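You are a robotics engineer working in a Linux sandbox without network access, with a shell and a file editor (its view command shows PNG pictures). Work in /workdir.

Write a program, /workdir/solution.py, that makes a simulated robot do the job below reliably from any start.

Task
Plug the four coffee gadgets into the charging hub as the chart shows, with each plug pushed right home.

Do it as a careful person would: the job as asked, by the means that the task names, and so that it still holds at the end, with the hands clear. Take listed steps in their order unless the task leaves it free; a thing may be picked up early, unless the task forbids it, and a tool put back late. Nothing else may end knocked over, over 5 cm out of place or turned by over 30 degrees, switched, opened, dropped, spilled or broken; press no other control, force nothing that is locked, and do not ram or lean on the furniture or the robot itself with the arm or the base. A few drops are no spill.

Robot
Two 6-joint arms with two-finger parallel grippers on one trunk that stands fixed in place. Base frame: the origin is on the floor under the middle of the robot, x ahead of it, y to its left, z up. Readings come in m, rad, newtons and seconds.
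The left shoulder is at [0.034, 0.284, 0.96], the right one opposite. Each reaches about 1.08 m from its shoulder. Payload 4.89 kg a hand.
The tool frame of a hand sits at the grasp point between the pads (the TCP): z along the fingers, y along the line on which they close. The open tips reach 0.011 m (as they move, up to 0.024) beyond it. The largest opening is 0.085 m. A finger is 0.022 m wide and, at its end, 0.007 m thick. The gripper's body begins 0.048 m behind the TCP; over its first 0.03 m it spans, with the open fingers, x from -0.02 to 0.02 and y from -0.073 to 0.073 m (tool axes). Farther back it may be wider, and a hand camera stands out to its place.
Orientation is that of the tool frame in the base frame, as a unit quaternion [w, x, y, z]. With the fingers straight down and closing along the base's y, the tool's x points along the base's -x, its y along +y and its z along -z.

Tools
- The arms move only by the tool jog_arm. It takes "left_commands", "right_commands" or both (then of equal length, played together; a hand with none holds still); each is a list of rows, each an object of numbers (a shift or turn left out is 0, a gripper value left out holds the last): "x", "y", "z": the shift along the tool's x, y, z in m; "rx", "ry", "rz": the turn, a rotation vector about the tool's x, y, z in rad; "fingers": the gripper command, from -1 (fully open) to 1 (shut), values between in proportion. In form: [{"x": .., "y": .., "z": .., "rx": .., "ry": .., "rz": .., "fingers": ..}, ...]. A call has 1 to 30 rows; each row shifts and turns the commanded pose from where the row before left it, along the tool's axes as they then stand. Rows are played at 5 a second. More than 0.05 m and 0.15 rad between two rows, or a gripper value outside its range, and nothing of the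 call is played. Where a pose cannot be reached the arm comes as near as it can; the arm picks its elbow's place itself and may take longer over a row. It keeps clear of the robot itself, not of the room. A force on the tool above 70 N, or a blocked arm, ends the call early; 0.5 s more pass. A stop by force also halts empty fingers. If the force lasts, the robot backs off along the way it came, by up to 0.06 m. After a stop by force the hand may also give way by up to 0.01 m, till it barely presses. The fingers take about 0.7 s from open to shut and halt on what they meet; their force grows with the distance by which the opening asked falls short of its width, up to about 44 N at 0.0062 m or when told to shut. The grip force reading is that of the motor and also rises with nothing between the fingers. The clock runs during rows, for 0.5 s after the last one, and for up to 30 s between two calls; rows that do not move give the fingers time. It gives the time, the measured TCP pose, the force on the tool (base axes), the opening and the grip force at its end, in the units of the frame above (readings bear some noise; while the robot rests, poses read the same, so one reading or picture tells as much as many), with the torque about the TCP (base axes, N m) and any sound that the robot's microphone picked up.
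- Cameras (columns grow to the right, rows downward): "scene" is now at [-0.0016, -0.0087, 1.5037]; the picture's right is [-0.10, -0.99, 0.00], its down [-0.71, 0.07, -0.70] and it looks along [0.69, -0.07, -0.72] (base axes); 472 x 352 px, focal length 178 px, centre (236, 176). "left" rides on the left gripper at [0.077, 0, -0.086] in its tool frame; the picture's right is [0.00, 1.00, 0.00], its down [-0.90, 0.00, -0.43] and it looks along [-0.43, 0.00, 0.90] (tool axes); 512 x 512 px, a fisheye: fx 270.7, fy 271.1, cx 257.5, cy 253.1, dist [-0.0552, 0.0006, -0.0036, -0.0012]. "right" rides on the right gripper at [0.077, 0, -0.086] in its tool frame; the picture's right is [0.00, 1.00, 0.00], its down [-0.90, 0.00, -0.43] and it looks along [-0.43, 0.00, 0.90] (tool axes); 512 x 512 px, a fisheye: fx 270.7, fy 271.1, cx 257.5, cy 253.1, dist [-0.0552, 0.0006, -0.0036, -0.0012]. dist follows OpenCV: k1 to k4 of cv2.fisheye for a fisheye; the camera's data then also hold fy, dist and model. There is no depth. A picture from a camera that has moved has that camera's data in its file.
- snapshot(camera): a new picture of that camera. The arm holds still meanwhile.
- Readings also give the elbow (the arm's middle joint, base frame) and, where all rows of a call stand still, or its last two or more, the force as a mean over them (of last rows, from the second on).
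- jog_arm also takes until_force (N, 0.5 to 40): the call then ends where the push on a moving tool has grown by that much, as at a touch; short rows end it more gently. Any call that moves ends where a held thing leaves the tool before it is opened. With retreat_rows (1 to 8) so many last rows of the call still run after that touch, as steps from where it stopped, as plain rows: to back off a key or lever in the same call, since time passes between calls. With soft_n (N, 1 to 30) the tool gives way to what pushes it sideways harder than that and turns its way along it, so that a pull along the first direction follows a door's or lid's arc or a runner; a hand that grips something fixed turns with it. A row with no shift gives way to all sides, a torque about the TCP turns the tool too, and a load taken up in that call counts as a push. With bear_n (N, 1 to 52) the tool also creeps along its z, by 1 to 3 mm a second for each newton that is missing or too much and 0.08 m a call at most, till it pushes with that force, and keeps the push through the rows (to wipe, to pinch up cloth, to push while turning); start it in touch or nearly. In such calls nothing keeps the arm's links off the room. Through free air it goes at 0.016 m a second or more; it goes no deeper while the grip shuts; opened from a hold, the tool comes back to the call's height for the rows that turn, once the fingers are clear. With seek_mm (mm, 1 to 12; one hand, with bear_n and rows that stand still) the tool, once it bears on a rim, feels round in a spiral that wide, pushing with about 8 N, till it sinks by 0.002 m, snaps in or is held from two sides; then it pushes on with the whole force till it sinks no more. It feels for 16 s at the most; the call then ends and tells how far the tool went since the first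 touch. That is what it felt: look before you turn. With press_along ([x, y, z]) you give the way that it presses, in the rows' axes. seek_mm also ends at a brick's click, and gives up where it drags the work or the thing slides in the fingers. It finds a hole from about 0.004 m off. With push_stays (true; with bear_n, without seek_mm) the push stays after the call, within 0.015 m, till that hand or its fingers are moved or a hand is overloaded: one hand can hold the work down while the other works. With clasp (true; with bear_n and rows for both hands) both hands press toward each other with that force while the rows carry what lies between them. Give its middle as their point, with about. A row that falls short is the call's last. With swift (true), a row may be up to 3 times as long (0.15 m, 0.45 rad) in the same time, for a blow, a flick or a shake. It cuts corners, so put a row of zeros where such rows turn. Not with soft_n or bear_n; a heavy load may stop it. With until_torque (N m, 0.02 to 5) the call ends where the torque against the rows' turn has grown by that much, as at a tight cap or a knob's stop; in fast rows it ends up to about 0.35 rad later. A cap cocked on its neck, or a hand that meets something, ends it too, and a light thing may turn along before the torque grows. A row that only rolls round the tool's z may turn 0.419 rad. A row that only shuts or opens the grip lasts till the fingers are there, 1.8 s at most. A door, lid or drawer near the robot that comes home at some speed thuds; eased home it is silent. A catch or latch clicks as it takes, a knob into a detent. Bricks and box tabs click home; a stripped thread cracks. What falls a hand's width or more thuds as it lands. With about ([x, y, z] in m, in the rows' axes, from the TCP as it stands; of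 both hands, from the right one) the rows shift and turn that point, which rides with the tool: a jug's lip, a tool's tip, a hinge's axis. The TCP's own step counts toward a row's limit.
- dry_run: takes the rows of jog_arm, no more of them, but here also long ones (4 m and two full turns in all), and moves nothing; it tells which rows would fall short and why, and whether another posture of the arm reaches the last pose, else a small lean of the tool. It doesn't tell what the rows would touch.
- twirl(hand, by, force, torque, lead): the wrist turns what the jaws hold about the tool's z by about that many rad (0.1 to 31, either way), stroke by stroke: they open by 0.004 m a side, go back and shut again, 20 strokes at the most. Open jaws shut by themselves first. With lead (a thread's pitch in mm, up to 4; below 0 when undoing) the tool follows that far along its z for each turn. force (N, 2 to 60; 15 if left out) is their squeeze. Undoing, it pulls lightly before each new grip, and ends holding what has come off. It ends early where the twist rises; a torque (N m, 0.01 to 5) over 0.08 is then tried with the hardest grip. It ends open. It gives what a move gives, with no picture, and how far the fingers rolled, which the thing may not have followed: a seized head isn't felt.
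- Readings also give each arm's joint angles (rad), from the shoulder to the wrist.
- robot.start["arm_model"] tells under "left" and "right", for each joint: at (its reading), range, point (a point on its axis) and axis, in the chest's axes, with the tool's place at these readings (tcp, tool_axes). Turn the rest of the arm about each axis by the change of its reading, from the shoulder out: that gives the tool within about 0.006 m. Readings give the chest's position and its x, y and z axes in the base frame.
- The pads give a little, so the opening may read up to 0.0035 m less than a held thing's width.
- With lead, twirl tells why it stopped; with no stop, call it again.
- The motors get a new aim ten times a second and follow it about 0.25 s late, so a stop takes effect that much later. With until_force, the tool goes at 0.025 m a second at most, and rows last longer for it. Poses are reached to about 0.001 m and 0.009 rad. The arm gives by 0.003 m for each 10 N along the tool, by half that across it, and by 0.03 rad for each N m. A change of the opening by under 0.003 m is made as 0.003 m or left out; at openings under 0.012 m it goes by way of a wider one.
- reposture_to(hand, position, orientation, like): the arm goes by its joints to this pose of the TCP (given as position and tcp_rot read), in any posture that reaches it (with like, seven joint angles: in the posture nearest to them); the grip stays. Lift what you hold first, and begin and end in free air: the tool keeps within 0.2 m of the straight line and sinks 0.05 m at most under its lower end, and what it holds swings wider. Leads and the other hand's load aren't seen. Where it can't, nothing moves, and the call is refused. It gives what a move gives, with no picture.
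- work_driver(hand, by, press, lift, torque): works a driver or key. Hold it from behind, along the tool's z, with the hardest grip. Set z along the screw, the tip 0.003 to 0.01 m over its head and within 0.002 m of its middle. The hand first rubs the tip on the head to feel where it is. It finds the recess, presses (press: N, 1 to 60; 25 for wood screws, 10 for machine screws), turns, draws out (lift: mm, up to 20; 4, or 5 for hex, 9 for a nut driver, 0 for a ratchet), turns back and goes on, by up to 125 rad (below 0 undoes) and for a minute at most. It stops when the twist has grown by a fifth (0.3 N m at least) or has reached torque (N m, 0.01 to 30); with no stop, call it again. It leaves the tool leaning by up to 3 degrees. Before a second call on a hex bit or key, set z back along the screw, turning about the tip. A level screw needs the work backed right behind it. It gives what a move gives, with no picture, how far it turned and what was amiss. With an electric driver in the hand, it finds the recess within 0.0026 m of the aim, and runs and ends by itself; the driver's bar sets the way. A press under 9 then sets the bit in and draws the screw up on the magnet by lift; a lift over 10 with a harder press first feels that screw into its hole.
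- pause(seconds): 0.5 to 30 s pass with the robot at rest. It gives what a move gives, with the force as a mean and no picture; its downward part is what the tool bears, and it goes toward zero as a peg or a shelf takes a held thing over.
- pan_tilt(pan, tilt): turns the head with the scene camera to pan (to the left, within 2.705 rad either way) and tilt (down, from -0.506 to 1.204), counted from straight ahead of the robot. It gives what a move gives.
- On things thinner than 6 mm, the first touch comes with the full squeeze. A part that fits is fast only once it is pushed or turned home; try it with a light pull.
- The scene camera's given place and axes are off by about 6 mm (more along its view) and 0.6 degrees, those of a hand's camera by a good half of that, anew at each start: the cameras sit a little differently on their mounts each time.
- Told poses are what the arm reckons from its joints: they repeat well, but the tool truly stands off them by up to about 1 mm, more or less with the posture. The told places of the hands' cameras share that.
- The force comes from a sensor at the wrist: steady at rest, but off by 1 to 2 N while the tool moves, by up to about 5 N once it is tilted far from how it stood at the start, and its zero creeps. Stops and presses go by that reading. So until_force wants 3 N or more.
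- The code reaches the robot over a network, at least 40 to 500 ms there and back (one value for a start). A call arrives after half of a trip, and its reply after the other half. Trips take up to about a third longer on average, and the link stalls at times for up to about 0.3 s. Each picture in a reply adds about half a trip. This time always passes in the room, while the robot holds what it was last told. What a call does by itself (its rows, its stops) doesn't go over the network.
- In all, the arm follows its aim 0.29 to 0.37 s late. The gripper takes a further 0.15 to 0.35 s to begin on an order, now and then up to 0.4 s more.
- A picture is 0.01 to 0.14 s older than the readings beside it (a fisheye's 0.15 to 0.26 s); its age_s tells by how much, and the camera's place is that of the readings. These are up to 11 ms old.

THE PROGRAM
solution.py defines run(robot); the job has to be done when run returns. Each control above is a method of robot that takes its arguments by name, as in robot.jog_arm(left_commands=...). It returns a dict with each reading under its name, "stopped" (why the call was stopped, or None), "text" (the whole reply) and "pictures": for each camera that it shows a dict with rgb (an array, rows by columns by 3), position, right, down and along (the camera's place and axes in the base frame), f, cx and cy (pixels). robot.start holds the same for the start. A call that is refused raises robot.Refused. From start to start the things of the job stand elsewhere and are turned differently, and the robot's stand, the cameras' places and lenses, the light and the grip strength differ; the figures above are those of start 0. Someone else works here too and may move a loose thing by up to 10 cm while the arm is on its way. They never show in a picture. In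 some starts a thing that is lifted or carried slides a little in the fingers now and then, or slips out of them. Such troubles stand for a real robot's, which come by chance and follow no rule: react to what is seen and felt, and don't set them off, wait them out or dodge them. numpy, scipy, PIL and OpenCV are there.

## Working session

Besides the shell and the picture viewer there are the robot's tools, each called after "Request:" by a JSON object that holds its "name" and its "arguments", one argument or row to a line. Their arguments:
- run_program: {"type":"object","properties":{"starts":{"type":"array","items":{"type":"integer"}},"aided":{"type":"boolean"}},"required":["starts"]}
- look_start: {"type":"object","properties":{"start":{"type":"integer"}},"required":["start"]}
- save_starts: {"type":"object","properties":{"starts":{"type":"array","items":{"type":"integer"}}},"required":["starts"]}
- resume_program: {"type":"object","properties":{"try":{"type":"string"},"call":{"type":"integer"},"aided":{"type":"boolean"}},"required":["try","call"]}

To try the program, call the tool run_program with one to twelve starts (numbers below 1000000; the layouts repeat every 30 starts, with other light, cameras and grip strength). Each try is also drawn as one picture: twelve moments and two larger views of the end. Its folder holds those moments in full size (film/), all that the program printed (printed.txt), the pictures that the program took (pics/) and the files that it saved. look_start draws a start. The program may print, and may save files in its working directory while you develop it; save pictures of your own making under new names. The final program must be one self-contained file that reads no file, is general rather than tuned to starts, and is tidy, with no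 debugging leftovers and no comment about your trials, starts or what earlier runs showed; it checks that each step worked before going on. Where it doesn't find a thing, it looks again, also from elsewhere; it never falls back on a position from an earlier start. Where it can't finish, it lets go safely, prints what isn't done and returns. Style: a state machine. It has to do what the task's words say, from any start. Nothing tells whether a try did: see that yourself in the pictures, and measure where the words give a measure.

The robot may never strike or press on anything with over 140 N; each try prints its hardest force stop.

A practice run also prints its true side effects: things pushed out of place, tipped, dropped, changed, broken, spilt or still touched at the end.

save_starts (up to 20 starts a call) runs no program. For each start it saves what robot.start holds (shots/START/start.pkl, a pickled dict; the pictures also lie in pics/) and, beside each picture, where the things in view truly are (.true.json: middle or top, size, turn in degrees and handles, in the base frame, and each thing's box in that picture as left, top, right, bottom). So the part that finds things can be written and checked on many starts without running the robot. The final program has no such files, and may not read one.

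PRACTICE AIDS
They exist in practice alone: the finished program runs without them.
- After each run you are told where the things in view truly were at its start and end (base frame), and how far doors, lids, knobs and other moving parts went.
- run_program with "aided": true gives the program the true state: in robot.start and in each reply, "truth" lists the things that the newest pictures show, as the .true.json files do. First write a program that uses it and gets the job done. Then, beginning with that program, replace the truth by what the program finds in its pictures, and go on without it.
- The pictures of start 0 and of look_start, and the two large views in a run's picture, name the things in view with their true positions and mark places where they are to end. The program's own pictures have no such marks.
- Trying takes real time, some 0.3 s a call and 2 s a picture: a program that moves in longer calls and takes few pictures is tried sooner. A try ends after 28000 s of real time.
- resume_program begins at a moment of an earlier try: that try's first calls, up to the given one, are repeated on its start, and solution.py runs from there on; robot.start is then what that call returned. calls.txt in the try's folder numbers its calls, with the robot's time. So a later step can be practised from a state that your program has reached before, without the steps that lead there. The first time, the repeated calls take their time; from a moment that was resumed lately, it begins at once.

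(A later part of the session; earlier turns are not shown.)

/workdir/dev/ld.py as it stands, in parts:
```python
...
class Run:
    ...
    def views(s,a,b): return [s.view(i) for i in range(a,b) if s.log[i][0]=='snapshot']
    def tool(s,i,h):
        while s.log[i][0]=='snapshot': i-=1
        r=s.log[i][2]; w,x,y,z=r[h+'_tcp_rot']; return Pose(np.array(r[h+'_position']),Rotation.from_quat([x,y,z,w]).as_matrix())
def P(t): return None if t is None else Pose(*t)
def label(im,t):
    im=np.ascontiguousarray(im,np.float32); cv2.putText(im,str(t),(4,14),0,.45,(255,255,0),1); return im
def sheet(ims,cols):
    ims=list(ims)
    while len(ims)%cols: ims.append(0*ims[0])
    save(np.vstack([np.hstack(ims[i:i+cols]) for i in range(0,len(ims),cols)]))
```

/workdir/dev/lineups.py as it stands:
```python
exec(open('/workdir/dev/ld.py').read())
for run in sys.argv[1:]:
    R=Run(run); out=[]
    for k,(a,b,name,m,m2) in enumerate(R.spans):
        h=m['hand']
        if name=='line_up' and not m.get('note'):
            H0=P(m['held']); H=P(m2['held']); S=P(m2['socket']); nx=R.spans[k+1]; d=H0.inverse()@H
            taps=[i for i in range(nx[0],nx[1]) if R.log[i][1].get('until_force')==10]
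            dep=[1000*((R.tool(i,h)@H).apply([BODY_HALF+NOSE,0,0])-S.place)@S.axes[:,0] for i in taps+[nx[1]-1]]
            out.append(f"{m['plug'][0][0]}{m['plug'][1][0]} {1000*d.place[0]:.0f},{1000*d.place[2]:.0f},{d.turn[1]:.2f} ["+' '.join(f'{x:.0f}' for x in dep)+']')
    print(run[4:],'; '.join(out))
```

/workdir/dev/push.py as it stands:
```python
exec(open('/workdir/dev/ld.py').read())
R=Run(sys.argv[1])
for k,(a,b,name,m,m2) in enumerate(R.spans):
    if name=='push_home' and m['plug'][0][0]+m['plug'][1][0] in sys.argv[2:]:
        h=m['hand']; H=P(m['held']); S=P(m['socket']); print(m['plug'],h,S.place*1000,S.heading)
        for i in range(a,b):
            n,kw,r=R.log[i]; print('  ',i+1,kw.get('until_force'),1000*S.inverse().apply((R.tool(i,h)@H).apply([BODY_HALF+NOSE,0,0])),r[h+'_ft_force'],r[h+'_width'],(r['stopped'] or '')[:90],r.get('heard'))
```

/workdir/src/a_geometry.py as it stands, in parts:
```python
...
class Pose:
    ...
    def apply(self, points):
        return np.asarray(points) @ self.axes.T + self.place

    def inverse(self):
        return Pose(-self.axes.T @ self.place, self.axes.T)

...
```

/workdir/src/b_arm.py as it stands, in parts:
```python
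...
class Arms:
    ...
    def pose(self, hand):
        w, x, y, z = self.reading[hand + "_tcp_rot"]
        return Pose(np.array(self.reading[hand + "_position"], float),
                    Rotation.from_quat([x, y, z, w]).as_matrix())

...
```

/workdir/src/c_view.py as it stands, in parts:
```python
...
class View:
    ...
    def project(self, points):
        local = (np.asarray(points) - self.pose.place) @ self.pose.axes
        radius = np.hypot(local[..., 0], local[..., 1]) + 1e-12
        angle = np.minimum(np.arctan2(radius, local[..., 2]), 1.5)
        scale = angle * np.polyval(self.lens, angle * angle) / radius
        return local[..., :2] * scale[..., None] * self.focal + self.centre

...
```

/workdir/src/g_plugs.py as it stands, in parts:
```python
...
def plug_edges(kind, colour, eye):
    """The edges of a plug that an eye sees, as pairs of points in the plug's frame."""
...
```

Request:
{"name": "run_program", "arguments": {
  "starts": [61,63,64,65,66,68,71,72,73,79,83,87]
}}

```text
start 61: the program ran to its end; ended at 868 s after 401 calls; force stops 0; side effects: none; picture: runs/018_start61/film.png
truly, at the start (base frame, m): white lead middle [0.644, 0.059, 0.744]; flat white plug middle [0.761, 0.023, 0.746], turned -127.0 degrees; round white plug middle [0.714, -0.041, 0.746], turned -126.0 degrees; blue lead middle [0.636, 0.238, 0.743]; flat blue plug middle [0.737, 0.308, 0.745], turned -74.0 degrees; round blue plug middle [0.757, 0.23, 0.747], turned -73.0 degrees; red lead middle [0.614, -0.234, 0.741]; flat red plug middle [0.736, -0.248, 0.745], turned -116.0 degrees; round red plug middle [0.701, -0.32, 0.746], turned -116.0 degrees; green lead middle [0.681, 0.121, 0.743]; flat green plug middle [0.796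, 0.164, 0.745], turned -88.0 degrees; round green plug middle [0.798, 0.085, 0.746], turned -89.0 degrees; bean grinder middle [0.902, -0.351, 0.861], turned -86.0 degrees; milk frother middle [0.914, 0.34, 0.885], turned -94.0 degrees; coffee scale middle [0.915, 0.204, 0.788], turned -87.0 degrees; mug warmer middle [0.9, -0.208, 0.787], turned -96.0 degrees
truly, at the end (base frame, m): white lead middle [0.744, 0.204, 0.757]; flat white plug middle [0.851, 0.066, 0.785], turned 90.0 degrees; round white plug middle [0.852, 0.341, 0.782], turned 90.0 degrees; blue lead middle [0.737, 0.137, 0.772]; flat blue plug middle [0.85, 0.022, 0.784], turned -90.0 degrees; round blue plug middle [0.852, 0.203, 0.783], turned 91.0 degrees; red lead middle [0.737, -0.117, 0.756]; flat red plug middle [0.85, -0.022, 0.785], turned -89.0 degrees; round red plug middle [0.852, -0.216, 0.783], turned -91.0 degrees; green lead middle [0.743, -0.207, 0.756]; flat green plug middle [0.85, -0.066, 0.785], turned -88.0 degrees; round green plug middle [0.851, -0.351, 0.783], turned -88.0 degrees; bean grinder middle [0.923, -0.35, 0.861], turned -90.0 degrees; milk frother middle [0.923, 0.341, 0.885], turned -90.0 degrees
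All eight plugs are home.
fw [167 push_home: the flat white plug does not snap into its socket] (back 16.8) fw rw fr rr fg rg fb rb real 1929

start 63: the program ran to its end; ended at 825 s after 385 calls; force stops 0; side effects: none; picture: runs/018_start63/film.png
truly, at the start (base frame, m): white lead middle [0.679, 0.003, 0.742]; flat white plug middle [0.794, 0.044, 0.745], turned -89.0 degrees; round white plug middle [0.795, -0.036, 0.746], turned -89.0 degrees; blue lead middle [0.559, 0.328, 0.725]; flat blue plug middle [0.671, 0.355, 0.746], turned -96.0 degrees; round blue plug middle [0.67, 0.264, 0.746], turned -105.0 degrees; red lead middle [0.597, -0.29, 0.74]; flat red plug middle [0.676, -0.197, 0.745], turned -59.0 degrees; round red plug middle [0.717, -0.265, 0.746], turned -59.0 degrees; green lead middle [0.643, 0.244, 0.743]; flat green plug middle [0.765, 0.251, 0.745], turned -107.0 degrees; round green plug middle [0.742, 0.174, 0.746], turned -107.0 degrees; bean grinder middle [0.896, -0.255, 0.86], turned -92.0 degrees; coffee scale middle [0.912, 0.314, 0.788], turned -85.0 degrees; milk frother middle [0.922, 0.45, 0.885], turned -90.0 degrees; mug warmer middle [0.917, -0.089, 0.787], turned -95.0 degrees
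truly, at the end (base frame, m): white lead middle [0.747, 0.304, 0.757]; flat white plug middle [0.851, 0.166, 0.785], turned 90.0 degrees; round white plug middle [0.852, 0.45, 0.783], turned 90.0 degrees; blue lead middle [0.738, 0.243, 0.773]; flat blue plug middle [0.851, 0.122, 0.785], turned -90.0 degrees; round blue plug middle [0.852, 0.314, 0.783], turned 90.0 degrees; red lead middle [0.737, -0.002, 0.756]; flat red plug middle [0.851, 0.078, 0.785], turned -89.0 degrees; round red plug middle [0.852, -0.088, 0.783], turned -90.0 degrees; green lead middle [0.745, -0.107, 0.756]; flat green plug middle [0.851, 0.034, 0.784], turned -90.0 degrees; round green plug middle [0.852, -0.254, 0.783], turned -90.0 degrees; milk frother middle [0.923, 0.45, 0.885], turned -90.0 degrees; bean grinder middle [0.923, -0.254, 0.861], turned -90.0 degrees
All eight plugs are home.
fw [155 push_home: the flat white plug does not snap into its socket] (back 16.8) fw rw fr rr fg rg fb rb real 1754

start 64: the program ran to its end; ended at 855 s after 347 calls; force stops 0; side effects: none; picture: runs/018_start64/film.png
truly, at the start (base frame, m): white lead middle [0.662, 0.021, 0.744]; flat white plug middle [0.774, 0.071, 0.745], turned -84.0 degrees; round white plug middle [0.78, -0.009, 0.746], turned -86.0 degrees; blue lead middle [0.585, 0.406, 0.738]; flat blue plug middle [0.705, 0.389, 0.745], turned -117.0 degrees; round blue plug middle [0.67, 0.318, 0.746], turned -117.0 degrees; red lead middle [0.573, -0.312, 0.733]; flat red plug middle [0.67, -0.24, 0.746], turned -74.0 degrees; round red plug middle [0.693, -0.315, 0.746], turned -73.0 degrees; green lead middle [0.637, 0.154, 0.742]; flat green plug middle [0.739, 0.222, 0.745],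 turned -75.0 degrees; round green plug middle [0.759, 0.145, 0.746], turned -75.0 degrees
truly, at the end (base frame, m): white lead middle [0.75, 0.287, 0.767]; flat white plug middle [0.851, 0.116, 0.784], turned -90.0 degrees; round white plug middle [0.852, 0.407, 0.783], turned 90.0 degrees; blue lead middle [0.737, 0.194, 0.765]; flat blue plug middle [0.851, 0.072, 0.785], turned -90.0 degrees; round blue plug middle [0.852, 0.25, 0.783], turned 90.0 degrees; red lead middle [0.737, -0.058, 0.756]; flat red plug middle [0.85, 0.028, 0.784], turned -89.0 degrees; round red plug middle [0.852, -0.149, 0.783], turned -90.0 degrees; green lead middle [0.742, -0.148, 0.757]; flat green plug middle [0.851, -0.016, 0.784], turned -89.0 degrees; round green plug middle [0.852, -0.282, 0.784], turned -89.0 degrees; milk frother middle [0.923, 0.407, 0.885], turned -90.0 degrees; bean grinder middle [0.923, -0.281, 0.861], turned -90.0 degrees
All eight plugs are home.
fr rr fg rg fb rb ~fw fw [280 pick: the fingers do not hold the flat white plug] fw rw real 1674

start 65: the program ran to its end; ended at 671 s after 312 calls; force stops 0; side effects: none; picture: runs/018_start65/film.png
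truly, at the start (base frame, m): white lead middle [0.643, -0.012, 0.742]; flat white plug middle [0.726, 0.077, 0.745], turned -62.0 degrees; round white plug middle [0.763, 0.007, 0.746], turned -62.0 degrees; blue lead middle [0.59, 0.424, 0.737]; flat blue plug middle [0.704, 0.466, 0.745], turned -89.0 degrees; round blue plug middle [0.706, 0.387, 0.746], turned -89.0 degrees; red lead middle [0.673, -0.293, 0.742]; flat red plug middle [0.766, -0.213, 0.745], turned -68.0 degrees; round red plug middle [0.796, -0.287, 0.746], turned -68.0 degrees; green lead middle [0.692, 0.261, 0.742]; flat green plug middle [0.807, 0.303, 0.745], turned -89.0 degrees; round green plug middle [0.809, 0.223, 0.746], turned -89.0 degrees
truly, at the end (base frame, m): white lead middle [0.749, 0.333, 0.768]; flat white plug middle [0.851, 0.166, 0.785], turned -91.0 degrees; round white plug middle [0.852, 0.447, 0.783], turned 90.0 degrees; blue lead middle [0.737, 0.235, 0.774]; flat blue plug middle [0.85, 0.122, 0.785], turned -90.0 degrees; round blue plug middle [0.852, 0.299, 0.783], turned 90.0 degrees; red lead middle [0.737, -0.004, 0.757]; flat red plug middle [0.851, 0.078, 0.785], turned -90.0 degrees; round red plug middle [0.852, -0.091, 0.783], turned -90.0 degrees; green lead middle [0.741, -0.094, 0.757]; flat green plug middle [0.851, 0.034, 0.785], turned -89.0 degrees; round green plug middle [0.852, -0.226, 0.783], turned -90.0 degrees; milk frother middle [0.923, 0.447, 0.885], turned -90.0 degrees
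All eight plugs are home.
fw rw fr rr fg rg fb rb real 1445

start 66: the program ran to its end; ended at 717 s after 332 calls; force stops 0; side effects: none; picture: runs/018_start66/film.png
truly, at the start (base frame, m): white lead middle [0.685, 0.15, 0.742]; flat white plug middle [0.804, 0.123, 0.745], turned -122.0 degrees; round white plug middle [0.762, 0.055, 0.746], turned -122.0 degrees; blue lead middle [0.657, 0.434, 0.742]; flat blue plug middle [0.779, 0.425, 0.745], turned -113.0 degrees; round blue plug middle [0.748, 0.352, 0.746], turned -113.0 degrees; red lead middle [0.635, -0.251, 0.742]; flat red plug middle [0.723, -0.167, 0.745], turned -66.0 degrees; round red plug middle [0.756, -0.24, 0.746], turned -66.0 degrees; green lead middle [0.652, 0.252, 0.743]; flat green plug middle [0.766, 0.295, 0.745], turned -88.0 degrees; round green plug middle [0.768, 0.214, 0.746], turned -89.0 degrees; milk frother middle [0.903, 0.448, 0.885], turned -87.0 degrees; coffee scale middle [0.898, 0.305, 0.787], turned -91.0 degrees; bean grinder middle [0.911, -0.255, 0.861], turned -86.0 degrees; mug warmer middle [0.903, -0.106, 0.787], turned -93.0 degrees
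truly, at the end (base frame, m): white lead middle [0.749, 0.333, 0.767]; flat white plug middle [0.851, 0.166, 0.784], turned -90.0 degrees; round white plug middle [0.852, 0.446, 0.783], turned 90.0 degrees; blue lead middle [0.738, 0.24, 0.772]; flat blue plug middle [0.851, 0.122, 0.785], turned -91.0 degrees; round blue plug middle [0.852, 0.306, 0.783], turned 90.0 degrees; red lead middle [0.738, -0.017, 0.756]; flat red plug middle [0.85, 0.078, 0.784], turned -89.0 degrees; round red plug middle [0.852, -0.116, 0.783], turned -90.0 degrees; green lead middle [0.745, -0.109, 0.757]; flat green plug middle [0.851, 0.034, 0.784], turned -90.0 degrees; round green plug middle [0.852, -0.256, 0.783], turned -91.0 degrees; milk frother middle [0.923, 0.446, 0.885], turned -90.0 degrees; bean grinder middle [0.923, -0.256, 0.861], turned -90.0 degrees
All eight plugs are home.
fr rr fg rg fw rw fb ~rb rb real 1530

start 68: the program ran to its end; ended at 701 s after 316 calls; force stops 0; side effects: none; picture: runs/018_start68/film.png
truly, at the start (base frame, m): white lead middle [0.678, -0.046, 0.743]; flat white plug middle [0.794, -0.008, 0.745], turned -91.0 degrees; round white plug middle [0.793, -0.088, 0.746], turned -91.0 degrees; blue lead middle [0.584, 0.26, 0.735]; flat blue plug middle [0.704, 0.316, 0.745], turned -82.0 degrees; round blue plug middle [0.698, 0.217, 0.746], turned -90.0 degrees; red lead middle [0.626, -0.256, 0.742]; flat red plug middle [0.744, -0.224, 0.745], turned -94.0 degrees; round red plug middle [0.738, -0.303, 0.746], turned -94.0 degrees; green lead middle [0.624, 0.082, 0.742]; flat green plug middle [0.737, 0.129, 0.745], turned -81.0 degrees; round green plug middle [0.741, 0.049, 0.747], turned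 -85.0 degrees
truly, at the end (base frame, m): white lead middle [0.741, 0.201, 0.759]; flat white plug middle [0.851, 0.066, 0.785], turned 90.0 degrees; round white plug middle [0.852, 0.351, 0.783], turned 90.0 degrees; blue lead middle [0.752, 0.164, 0.77]; flat blue plug middle [0.851, 0.022, 0.785], turned -90.0 degrees; round blue plug middle [0.852, 0.21, 0.783], turned 90.0 degrees; red lead middle [0.737, -0.103, 0.757]; flat red plug middle [0.851, -0.022, 0.785], turned -89.0 degrees; round red plug middle [0.852, -0.183, 0.783], turned -89.0 degrees; green lead middle [0.729, -0.186, 0.762]; flat green plug middle [0.849, -0.068, 0.786], turned -84.0 degrees; round green plug middle [0.843, -0.321, 0.784], turned -107.0 degrees; bean grinder middle [0.913, -0.341, 0.861], turned -105.0 degrees; milk frother middle [0.923, 0.351, 0.885], turned -90.0 degrees
All eight plugs are home.
fg rg fr rr fb rb fw rw real 1527

start 71: the program ran to its end; ended at 1147 s after 483 calls; force stops 0; side effects: none; picture: runs/018_start71/film.png
truly, at the start (base frame, m): white lead middle [0.633, -0.115, 0.742]; flat white plug middle [0.733, -0.044, 0.745], turned -73.0 degrees; round white plug middle [0.756, -0.12, 0.746], turned -73.0 degrees; blue lead middle [0.58, 0.256, 0.734]; flat blue plug middle [0.688, 0.31, 0.746], turned -83.0 degrees; round blue plug middle [0.698, 0.232, 0.746], turned -83.0 degrees; red lead middle [0.631, -0.347, 0.742]; flat red plug middle [0.727, -0.272, 0.745], turned -71.0 degrees; round red plug middle [0.753, -0.347, 0.746], turned -71.0 degrees; green lead middle [0.691, 0.094, 0.742]; flat green plug middle [0.808, 0.129, 0.745], turned -93.0 degrees; round green plug middle [0.805, 0.049,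 0.746], turned -93.0 degrees; bean grinder middle [0.901, -0.345, 0.861], turned -81.0 degrees; mug warmer middle [0.915, -0.185, 0.787], turned -82.0 degrees
truly, at the end (base frame, m): white lead middle [0.702, 0.349, 0.75]; flat white plug middle [0.753, 0.398, 0.753], turned 100.0 degrees; round white plug middle [0.844, 0.317, 0.782], turned 103.0 degrees; blue lead middle [0.729, 0.147, 0.769]; flat blue plug middle [0.851, 0.022, 0.785], turned -90.0 degrees; round blue plug middle [0.832, 0.191, 0.78], turned 90.0 degrees; red lead middle [0.737, -0.109, 0.757]; flat red plug middle [0.851, -0.022, 0.785], turned -90.0 degrees; round red plug middle [0.852, -0.185, 0.783], turned -90.0 degrees; green lead middle [0.742, -0.205, 0.757]; flat green plug middle [0.85, -0.066, 0.785], turned -88.0 degrees; round green plug middle [0.851, -0.346, 0.783], turned -88.0 degrees; bean grinder middle [0.923, -0.345, 0.861], turned -89.0 degrees; milk frother middle [0.914, 0.334, 0.885], turned -76.0 degrees
Not plugged in: the round white plug.
fb rb fw rw fr rr ~fg >rw [280 catch: something is under the fingers] >rw ~rw rw [338 line_up: the socket for the round white plug is not where it was] (back 10.8) ~rw rw [397 line_up: the socket for the round white plug is not where it was] (back 10.8) fg rg real 2423

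start 72: the program ran to its end; ended at 647 s after 309 calls; force stops 0; side effects: none; picture: runs/018_start72/film.png
truly, at the start (base frame, m): white lead middle [0.678, -0.026, 0.742]; flat white plug middle [0.789, 0.025, 0.745], turned -84.0 degrees; round white plug middle [0.797, -0.055, 0.746], turned -84.0 degrees; blue lead middle [0.664, 0.36, 0.743]; flat blue plug middle [0.777, 0.416, 0.745], turned -83.0 degrees; round blue plug middle [0.774, 0.332, 0.746], turned -76.0 degrees; red lead middle [0.602, -0.308, 0.74]; flat red plug middle [0.72, -0.279, 0.745], turned -95.0 degrees; round red plug middle [0.713, -0.359, 0.746], turned -95.0 degrees; green lead middle [0.695, 0.187, 0.744]; flat green plug middle [0.821, 0.196, 0.745], turned -100.0 degrees; round green plug middle [0.798, 0.122, 0.746], turned -107.0 degrees; bean grinder middle [0.915, -0.351, 0.861], turned -95.0 degrees; milk frother middle [0.916, 0.332, 0.885], turned -85.0 degrees; mug warmer middle [0.906, -0.198, 0.787], turned -88.0 degrees; coffee scale middle [0.902, 0.18, 0.787], turned -89.0 degrees
truly, at the end (base frame, m): white lead middle [0.748, 0.226, 0.768]; flat white plug middle [0.851, 0.066, 0.785], turned -90.0 degrees; round white plug middle [0.852, 0.331, 0.783], turned 90.0 degrees; blue lead middle [0.736, 0.123, 0.774]; flat blue plug middle [0.851, 0.022, 0.785], turned -90.0 degrees; round blue plug middle [0.852, 0.18, 0.782], turned 91.0 degrees; red lead middle [0.737, -0.108, 0.757]; flat red plug middle [0.85, -0.022, 0.785], turned -89.0 degrees; round red plug middle [0.852, -0.199, 0.783], turned -90.0 degrees; green lead middle [0.743, -0.205, 0.757]; flat green plug middle [0.851, -0.066, 0.785], turned -89.0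 degrees; round green plug middle [0.852, -0.349, 0.782], turned -90.0 degrees; bean grinder middle [0.923, -0.349, 0.861], turned -90.0 degrees; milk frother middle [0.923, 0.331, 0.885], turned -90.0 degrees
All eight plugs are home.
fw rw fr rr fg rg fb rb real 1380

start 73: the program ran to its end; ended at 670 s after 310 calls; force stops 0; side effects: none; picture: runs/018_start73/film.png
truly, at the start (base frame, m): white lead middle [0.694, -0.212, 0.743]; flat white plug middle [0.805, -0.132, 0.745], turned -74.0 degrees; round white plug middle [0.806, -0.227, 0.747], turned -73.0 degrees; blue lead middle [0.617, 0.208, 0.742]; flat blue plug middle [0.709, 0.288, 0.745], turned -68.0 degrees; round blue plug middle [0.74, 0.214, 0.746], turned -68.0 degrees; red lead middle [0.7, -0.308, 0.742]; flat red plug middle [0.815, -0.346, 0.745], turned -132.0 degrees; round red plug middle [0.767, -0.411, 0.746], turned -127.0 degrees; green lead middle [0.65, 0.014, 0.742]; flat green plug middle [0.757, 0.073, 0.745], turned -80.0 degrees; round green plug middle [0.77, -0.006, 0.746], turned -80.0 degrees
truly, at the end (base frame, m): white lead middle [0.749, 0.234, 0.769]; flat white plug middle [0.851, 0.066, 0.785], turned -91.0 degrees; round white plug middle [0.852, 0.348, 0.783], turned 90.0 degrees; blue lead middle [0.737, 0.124, 0.776]; flat blue plug middle [0.851, 0.022, 0.785], turned -90.0 degrees; round blue plug middle [0.852, 0.182, 0.783], turned 91.0 degrees; red lead middle [0.737, -0.111, 0.756]; flat red plug middle [0.851, -0.022, 0.785], turned -90.0 degrees; round red plug middle [0.852, -0.201, 0.783], turned -90.0 degrees; green lead middle [0.745, -0.204, 0.756]; flat green plug middle [0.851, -0.066, 0.785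], turned -88.0 degrees; round green plug middle [0.852, -0.346, 0.782], turned -89.0 degrees; bean grinder middle [0.923, -0.345, 0.861], turned -90.0 degrees; milk frother middle [0.923, 0.348, 0.885], turned -90.0 degrees
All eight plugs are home.
fr rr fg rg fb rb fw rw real 1412

start 79: the program ran to its end; ended at 948 s after 403 calls; force stops 0; side effects: dock grinder tipped; dock white lead usb on the floor; dock white lead dc on the floor; dock grinder on the floor; dock green lead usb on the floor; dock green lead dc on the floor; picture: runs/018_start79/film.png
truly, at the start (base frame, m): white lead middle [0.63, 0.009, 0.742]; flat white plug middle [0.748, -0.022, 0.746], turned -123.0 degrees; round white plug middle [0.705, -0.088, 0.746], turned -121.0 degrees; blue lead middle [0.598, 0.309, 0.739]; flat blue plug middle [0.703, 0.37, 0.745], turned -79.0 degrees; round blue plug middle [0.718, 0.292, 0.746], turned -79.0 degrees; red lead middle [0.626, -0.263, 0.742]; flat red plug middle [0.748, -0.268, 0.745], turned -112.0 degrees; round red plug middle [0.719, -0.343, 0.746], turned -112.0 degrees; green lead middle [0.658, 0.029, 0.743]; flat green plug middle [0.744, 0.109, 0.745], turned -70.0 degrees; round green plug middle [0.784, 0.036, 0.746], turned -66.0 degrees; milk frother middle [0.886, 0.351, 0.884], turned -88.0 degrees; coffee scale middle [0.902, 0.188, 0.788], turned -84.0 degrees
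truly, at the end (base frame, m): white lead middle [0.188, 0.166, 0.035]; flat white plug middle [0.281, 0.014, 0.012], turned 23.0 degrees; round white plug middle [0.269, 0.183, 0.006], turned 62.0 degrees; blue lead middle [0.735, 0.128, 0.775]; flat blue plug middle [0.85, 0.022, 0.786], turned -90.0 degrees; round blue plug middle [0.852, 0.19, 0.783], turned 93.0 degrees; red lead middle [0.664, -0.042, 0.75]; flat red plug middle [0.85, -0.022, 0.785], turned -90.0 degrees; round red plug middle [0.668, -0.165, 0.752], turned -90.0 degrees; green lead middle [0.45, -0.251, 0.006]; flat green plug middle [0.51, -0.26, 0.008], turned -118.0 degrees; mug warmer middle [0.742, -0.164, 0.757], turned -89.0 degrees; milk frother middle [0.923, 0.351, 0.885], turned -90.0 degrees
Not plugged in: the flat white plug, the round white plug, the round red plug, the flat green plug.
fb rb fr rr rg ~fg ~rr [253 catch: the round red plug is not where it was] ~rr ~rr [288 lay_down: the right hand's move was stopped in row 10 (right hand): the force on] ~rr rr [330 line_up: the socket for the round red plug is not where it was] (back 12.0) [332 lay_down: the right hand's move was stopped in row 10 (right hand): the force on] rr [369 carry: the right hand's move was stopped in row 7 (right hand): the force on ] (back 12.0) [381 choose: the flat white plug is not to be seen] [390 choose: the flat white plug is not to be seen] [399 choose: the flat white plug is not to be seen] real 2184

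start 83: the program ran to its end; ended at 1284 s after 571 calls; force stops 0; side effects: none; picture: runs/018_start83/film.png
truly, at the start (base frame, m): white lead middle [0.698, 0.135, 0.742]; flat white plug middle [0.819, 0.118, 0.745], turned -117.0 degrees; round white plug middle [0.783, 0.047, 0.746], turned -117.0 degrees; blue lead middle [0.642, 0.306, 0.743]; flat blue plug middle [0.74, 0.377, 0.745], turned -74.0 degrees; round blue plug middle [0.763, 0.301, 0.746], turned -73.0 degrees; red lead middle [0.589, -0.131, 0.738]; flat red plug middle [0.71, -0.14, 0.745], turned -113.0 degrees; round red plug middle [0.678, -0.213, 0.746], turned -113.0 degrees; green lead middle [0.687, 0.233, 0.743]; flat green plug middle [0.809, 0.241, 0.745], turned -105.0 degrees; round green plug middle [0.788, 0.164, 0.746], turned -105.0 degrees; coffee scale middle [0.893, 0.298, 0.787], turned -89.0 degrees; milk frother middle [0.912, 0.443, 0.885], turned -101.0 degrees; bean grinder middle [0.891, -0.229, 0.86], turned -86.0 degrees; mug warmer middle [0.906, -0.09, 0.787], turned -92.0 degrees
truly, at the end (base frame, m): white lead middle [0.748, 0.333, 0.768]; flat white plug middle [0.851, 0.166, 0.785], turned -90.0 degrees; round white plug middle [0.852, 0.445, 0.783], turned 90.0 degrees; blue lead middle [0.713, 0.249, 0.75]; flat blue plug middle [0.797, 0.124, 0.752], turned 63.0 degrees; round blue plug middle [0.85, 0.298, 0.782], turned 89.0 degrees; red lead middle [0.737, -0.004, 0.756]; flat red plug middle [0.851, 0.078, 0.785], turned -89.0 degrees; round red plug middle [0.852, -0.089, 0.783], turned -90.0 degrees; green lead middle [0.741, -0.098, 0.758]; flat green plug middle [0.85, 0.033, 0.785], turned -89.0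 degrees; round green plug middle [0.852, -0.232, 0.784], turned -90.0 degrees; milk frother middle [0.923, 0.445, 0.885], turned -90.0 degrees
Not plugged in: the flat blue plug.
fr rr fb rb fg rg ~fw fb (back 11.2) fb [360 push_home: the flat blue plug does not snap into its socket] (back 10.9) fb [438 push_home: the flat blue plug does not snap into its socket] (back 10.9) fb [463 line_up: the socket for the flat blue plug is not where it was] (back 18.8) fb (back 11.2) fb (back 11.2) fw rw real 2965

start 87: the program ran to its end; ended at 1335 s after 588 calls; force stops 0; side effects: none; picture: runs/018_start87/film.png
truly, at the start (base frame, m): white lead middle [0.677, -0.165, 0.743]; flat white plug middle [0.788, -0.13, 0.746], turned -95.0 degrees; round white plug middle [0.794, -0.212, 0.746], turned -93.0 degrees; blue lead middle [0.606, 0.249, 0.741]; flat blue plug middle [0.727, 0.257, 0.745], turned -106.0 degrees; round blue plug middle [0.706, 0.18, 0.746], turned -106.0 degrees; red lead middle [0.687, -0.417, 0.742]; flat red plug middle [0.798, -0.364, 0.745], turned -84.0 degrees; round red plug middle [0.807, -0.444, 0.746], turned -84.0 degrees; green lead middle [0.704, 0.005, 0.743]; flat green plug middle [0.823, 0.038, 0.745], turned -92.0 degrees; round green plug middle [0.817, -0.044, 0.746], turned -92.0 degrees; milk frother middle [0.911, 0.295, 0.885], turned -92.0 degrees; coffee scale middle [0.922, 0.15, 0.788], turned -90.0 degrees; bean grinder middle [0.921, -0.397, 0.861], turned -87.0 degrees
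truly, at the end (base frame, m): white lead middle [0.756, 0.194, 0.774]; flat white plug middle [0.85, 0.018, 0.785], turned -96.0 degrees; round white plug middle [0.852, 0.296, 0.783], turned 89.0 degrees; blue lead middle [0.738, 0.021, 0.761]; flat blue plug middle [0.851, -0.028, 0.785], turned 90.0 degrees; round blue plug middle [0.66, 0.071, 0.754], turned 153.0 degrees; red lead middle [0.737, -0.155, 0.756]; flat red plug middle [0.851, -0.072, 0.785], turned -90.0 degrees; round red plug middle [0.852, -0.247, 0.783], turned -90.0 degrees; green lead middle [0.744, -0.254, 0.757]; flat green plug middle [0.851, -0.116, 0.785], turned -90.0 degrees; round green plug middle [0.852, -0.397, 0.783], turned -90.0 degrees; coffee scale middle [0.694, 0.137, 0.758], turned -27.0 degrees; bean grinder middle [0.923, -0.397, 0.861], turned -90.0 degrees; milk frother middle [0.923, 0.295, 0.885], turned -90.0 degrees
Not plugged in: the round blue plug.
fb rb fw rw fr rr ~fg rb [280 line_up: the socket for the round blue plug is not where it was] (back 11.2) fg rg fb (back 11.2) fb (back 10.8) fb (back 20.0) fb rb [457 pick: something is under the fingers] ~rb ~rb ~rb ~fb fb rb [573 pick: the left hand fell short of its goal] [575 let_go: the left hand fell short of its goal] real 2774
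```

```bash
cd /workdir && python dev/story.py 018_start79:0:9 018_start71:3:12 018_start68:2:8 && cp tmp/m.png tmp/s1.png && python dev/story.py 018_start83:3:12 018_start87:3:18 && cp tmp/m.png tmp/s2.png
```

```text
(no output)
```

View /workdir/tmp/s1.png

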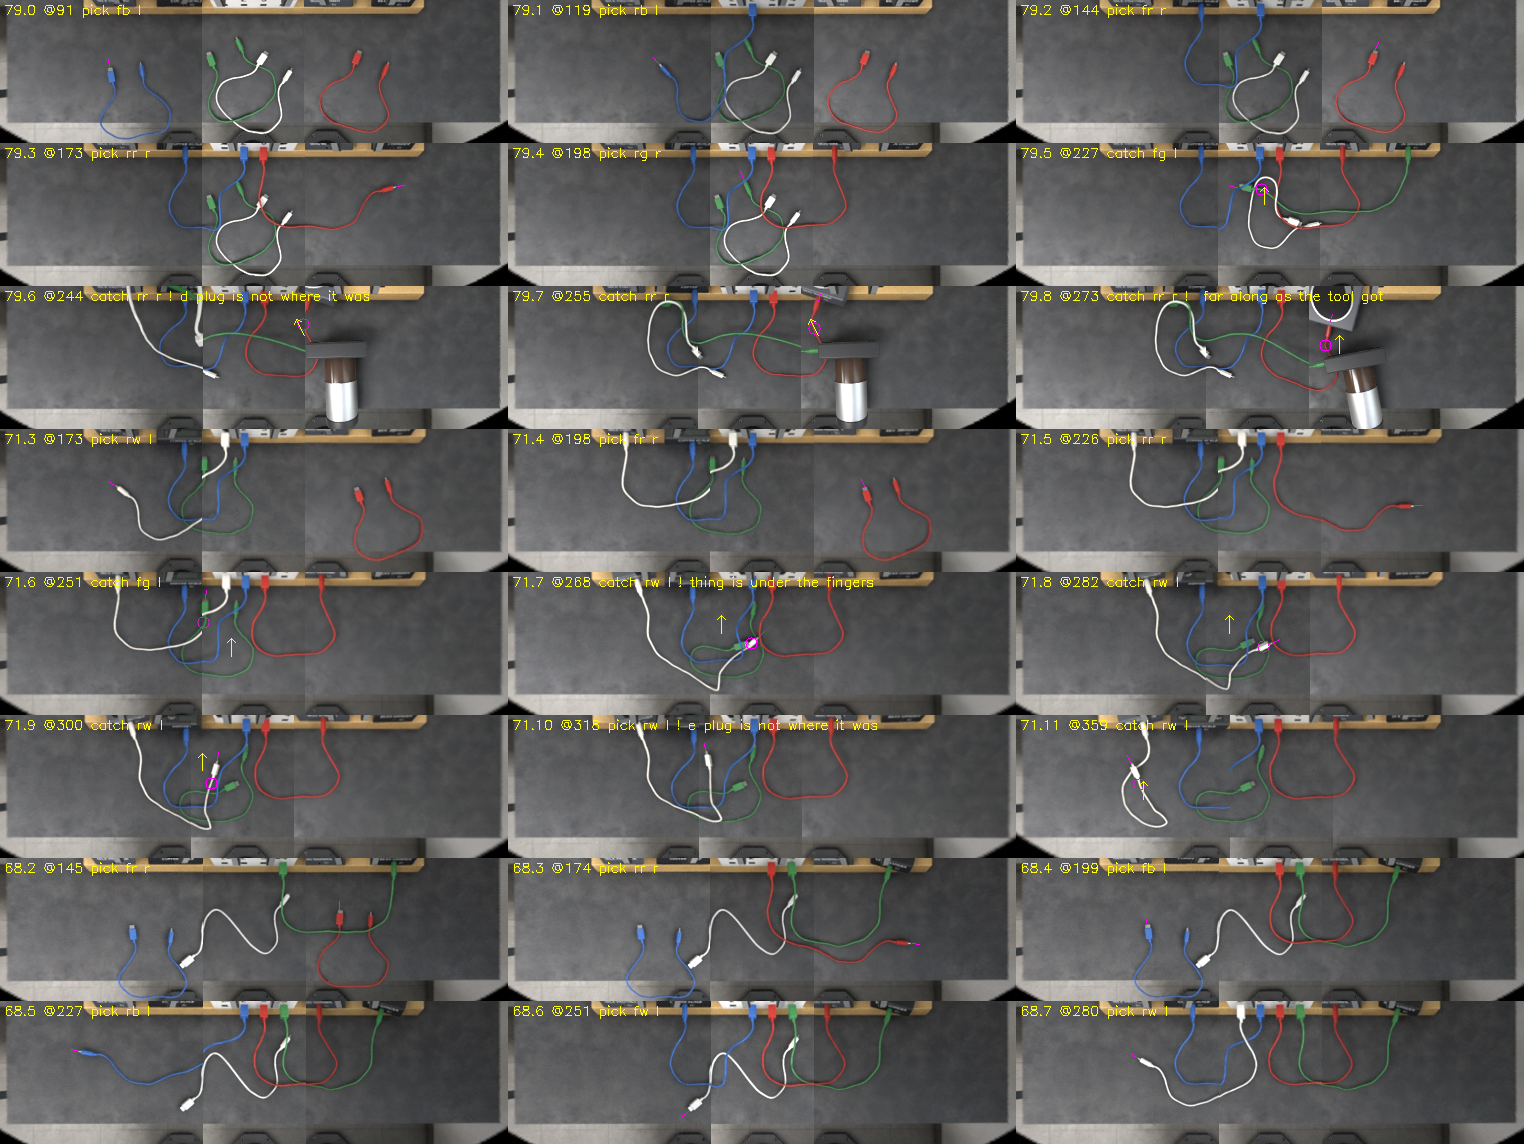

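View /workdir/tmp/s2.png

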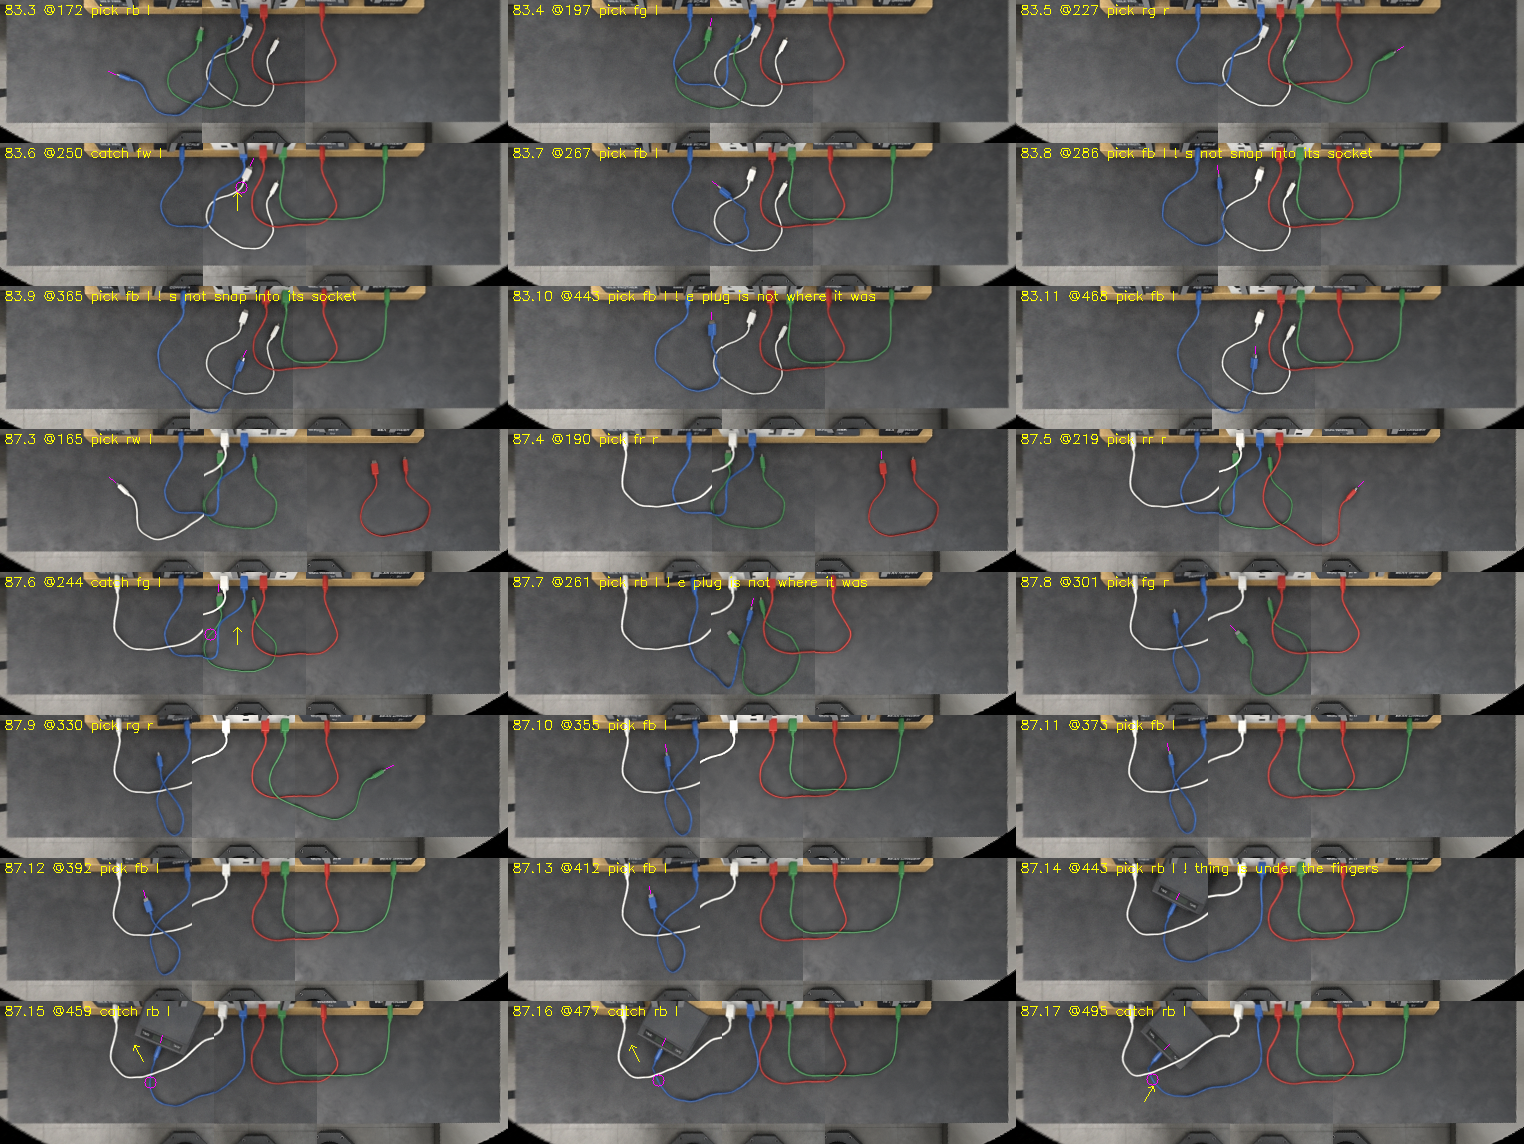

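```bash
cd /workdir && python dev/lineups.py 018_start{61,63,64,65,66,68,72,73}; python dev/push.py 018_start61 fw | head -24; cat > /tmp/a.py <<'E'
exec(open('/workdir/dev/ld.py').read())
ims=[]
for run in ('018_start61','018_start63'):
    R=Run(run)
    for k,(a,b,name,m,m2) in enumerate(R.spans):
        if name=='line_up' and m['plug']==('flat','white'):
            for v in R.views(a,b):
                E=R.tool(v.i,m['hand'])@P(m2['held']); im=cv2.resize(v.rgb[190:350,180:340],None,fx=2.3,fy=2.3)
                for e in plug_edges('flat','white',E.inverse().apply(v.pose.place)):
                    q=(v.project(E.apply(e))-[180,190]+.5)*2.3-.5; cv2.line(im,tuple(q[0].round().astype(int)),tuple(q[1].round().astype(int)),(255,0,0),1)
                ims.append(label(im,run[9:]+f' {a}'))
sheet(ims,4)
R=Run('018_start79')
for a,b,name,m,m2 in R.spans:
    if 227<a<250:
        print(name,m['hand'])
        for i in range(a,b):
            n,kw,r=R.log[i]
            if n!='snapshot': print('  ',i+1,1000*np.array(r['left_position']),r['left_width'],r['left_ft_force'],(r['stopped'] or '')[:70],r.get('heard') or '')
E
python /tmp/a.py
```

```text
start61 fw 1,4,0.06 [3 9 9 9 9 9 9 9 9 9 9 18]; fw 1,-0,-0.02 [6 11]; rw 0,1,0.01 [4 9]; fr 0,0,-0.02 [1 4 8]; rr 0,-0,-0.01 [6 11]; fg 0,1,-0.01 [3 9]; rg 0,0,-0.02 [5 10]; fb 0,0,-0.01 [3 8]; rb 0,1,-0.02 [5 10]
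start63 fw 0,-1,-0.02 [1 1 1 1 1 1 10 10 10 9 9 17]; fw 0,0,-0.06 [5 10]; rw 0,0,0.01 [5 11]; fr 0,0,-0.04 [3 8]; rr 0,0,0.00 [6 12]; fg 0,1,-0.02 [4 9]; rg 0,0,-0.03 [6 12]; fb 0,0,-0.02 [4 9]; rb -0,-0,-0.06 [6 12]
start64 fr 0,-0,0.00 [4 8]; rr 0,-0,-0.02 [4 9]; fg 0,1,-0.02 [5 10]; rg -0,-1,-0.02 [6 11]; fb -0,-1,-0.06 [4 9]; rb 0,-1,-0.04 [4 9]; fw 0,-0,-0.00 [5 9]; rw 0,0,-0.02 [6 11]
start65 fw 0,-0,-0.04 [5 10]; rw 0,0,-0.00 [5 10]; fr 0,-0,-0.00 [5 10]; rr 0,1,0.00 [4 9]; fg 0,0,-0.02 [5 9]; rg 0,1,-0.02 [8 26]; fb 0,-0,-0.01 [4 8]; rb 0,-1,0.01 [6 11]
start66 fr 0,-0,-0.04 [3 9]; rr 0,-0,0.00 [6 11]; fg -0,-1,-0.07 [4 9]; rg 0,-0,-0.02 [6 11]; fw 0,0,-0.02 [4 9]; rw 0,1,-0.02 [5 10]; fb 0,-0,0.00 [4 9]; rb 0,0,-0.03 [4 9]
start68 fg 0,-0,0.00 [4 9]; rg -0,-1,-0.02 [7 14]; fr 0,0,0.01 [4 9]; rr 0,-0,-0.00 [5 10]; fb 0,-0,-0.00 [4 9]; rb -0,1,-0.08 [7 13]; fw -0,-0,-0.00 [3 9]; rw 0,0,0.02 [5 10]
start72 fw -0,-1,-0.08 [5 10]; rw -0,-0,0.01 [6 11]; fr 0,-0,-0.02 [2 9]; rr 0,0,-0.00 [6 11]; fg 0,-0,-0.02 [4 10]; rg 0,1,-0.01 [4 9]; fb -0,-1,-0.00 [6 11]; rb -0,-1,-0.07 [6 11]
start73 fr 0,1,-0.01 [4 9]; rr 0,0,-0.02 [4 9]; fg 0,1,0.02 [3 9]; rg 0,2,-0.01 [4 9]; fb 0,-1,-0.02 [5 9]; rb 0,-0,-0.02 [6 11]; fw 0,0,-0.05 [4 10]; rw 0,1,-0.00 [5 10]
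('flat', 'white') left [864.39  65.77 784.66] 0.004704526668742463
   114 None [-4.29 -0.7   0.08] [0.5, -0.8, -1.7] 0.0168  None
   115 10 [ 3.22 -0.53  0.03] [-0.5, -0.4, -2.8] 0.0168 stopped in row 13 (left hand): the force on the tool changed by as much as was asked; the  None
   116 22 [ 3.25 -0.76  0.01] [-1.1, 0.0, -1.6] 0.0172 stopped in row 10 (left hand): the force on the tool changed by as much as was asked; the  None
   117 32 [18.25 -0.63 -4.52] [-1.2, -1.2, 0.0] 0.0168 stopped in row 25 (left hand): the force on the tool changed by as much as was asked; the  None
   118 None [-3.59 -1.03 -4.39] [0.9, -0.4, -1.7] 0.0168  None
   119 None [-4.4   0.12 -0.69] [0.4, -0.6, -1.1] 0.0168  None
   120 10 [ 8.5   0.26 -0.99] [0.2, -0.6, -1.0] 0.0168  None
   121 22 [16.13 -0.59 -1.55] [-3.6, -0.4, -2.0] 0.0168  None
   122 32 [17.65 -0.7  -5.4 ] [-1.8, 0.2, 0.2] 0.0168 stopped in row 13 (left hand): the force on the tool changed by as much as was asked; the  None
   123 None [-2.95 -0.46 -4.6 ] [0.5, -0.8, -1.4] 0.0168  None
   124 None [-3.7  -0.78 -3.58] [0.8, -0.3, -1.7] 0.0168  None
   125 10 [ 8.8  -0.94 -3.78] [1.0, -0.5, -0.7] 0.0168  None
   126 22 [17.33 -0.48 -4.95] [-2.4, -0.9, -3.7] 0.0168  None
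   127 32 [18.08 -0.84 -5.39] [-4.1, 0.0, -2.4] 0.0168 stopped in row 13 (left hand): the force on the tool changed by as much as was asked; the  None
   128 None [-2.87 -0.74 -3.45] [1.1, -0.2, -0.5] 0.0168  None
   129 None [-3.59  1.21 -0.34] [1.0, -1.0, -2.1] 0.0168  None
   130 10 [ 8.59  1.36 -0.42] [0.3, -1.0, -1.2] 0.0168  None
   131 22 [16.38  0.92  0.18] [-3.2, -0.4, -1.3] 0.0168  None
   132 32 [18.11  0.96 -1.83] [-4.7, 0.1, -1.2] 0.0168 stopped in row 13 (left hand): the force on the tool changed by as much as was asked; the  None
   133 None [-3.32  1.03 -0.02] [0.8, -0.2, -0.8] 0.0168  None
   134 None [-3.22 -0.97  0.18] [1.0, -0.2, -1.4] 0.0168  None
   135 10 [ 8.58 -0.92  0.28] [-0.4, 0.0, -0.9] 0.0168  None
   136 22 [17.67 -1.16  0.68] [-0.2, 0.2, -1.0] 0.0168  None
choose left
catch left
   235 [778.3  17.2 828.8] 0.0148 [0.6, -0.2, -0.1]  
   237 [774.   19.4 780.4] 0.0148 [0.4, 0.3, 0.6]  
   238 [774.1  19.3 764.5] 0.0148 [-0.3, 0.4, 1.2] stopped in row 19 (left hand): the force on the tool changed by as muc 
   239 [774.3  19.3 765.6] 0.0148 [0.1, 0.2, 0.2]  
   240 [774.3  19.3 765.5] 0.0024 [0.3, -0.4, 0.7]  
lay_down left
   241 [725.1  14.7 778.9] 0.0024 [0.8, 0.3, 0.0]  
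   242 [724.9  14.1 766.3] 0.0024 [0.1, 0.1, 0.1]  
let_go left
   243 [724.8  14.1 766.3] 0.0144 [0.2, 0.1, -0.1]  
   244 [674.4  14.6 876.1] 0.0144 [0.6, 0.8, -1.2]  
orient left
survey left
   245 [774.6 269.  964.3] 0.0144 [-0.3, -0.7, -1.6]  
   247 [773.5  -1.5 966.3] 0.0144 [0.3, 0.2, -0.3]  
   249 [ 549.   420.1 1019. ] 0.0144 [-0.1, 0.1, 0.3]  
   250 [ 549.3  420.  1018.9] 0.0144 [0.1, -0.1, -0.4]  
```

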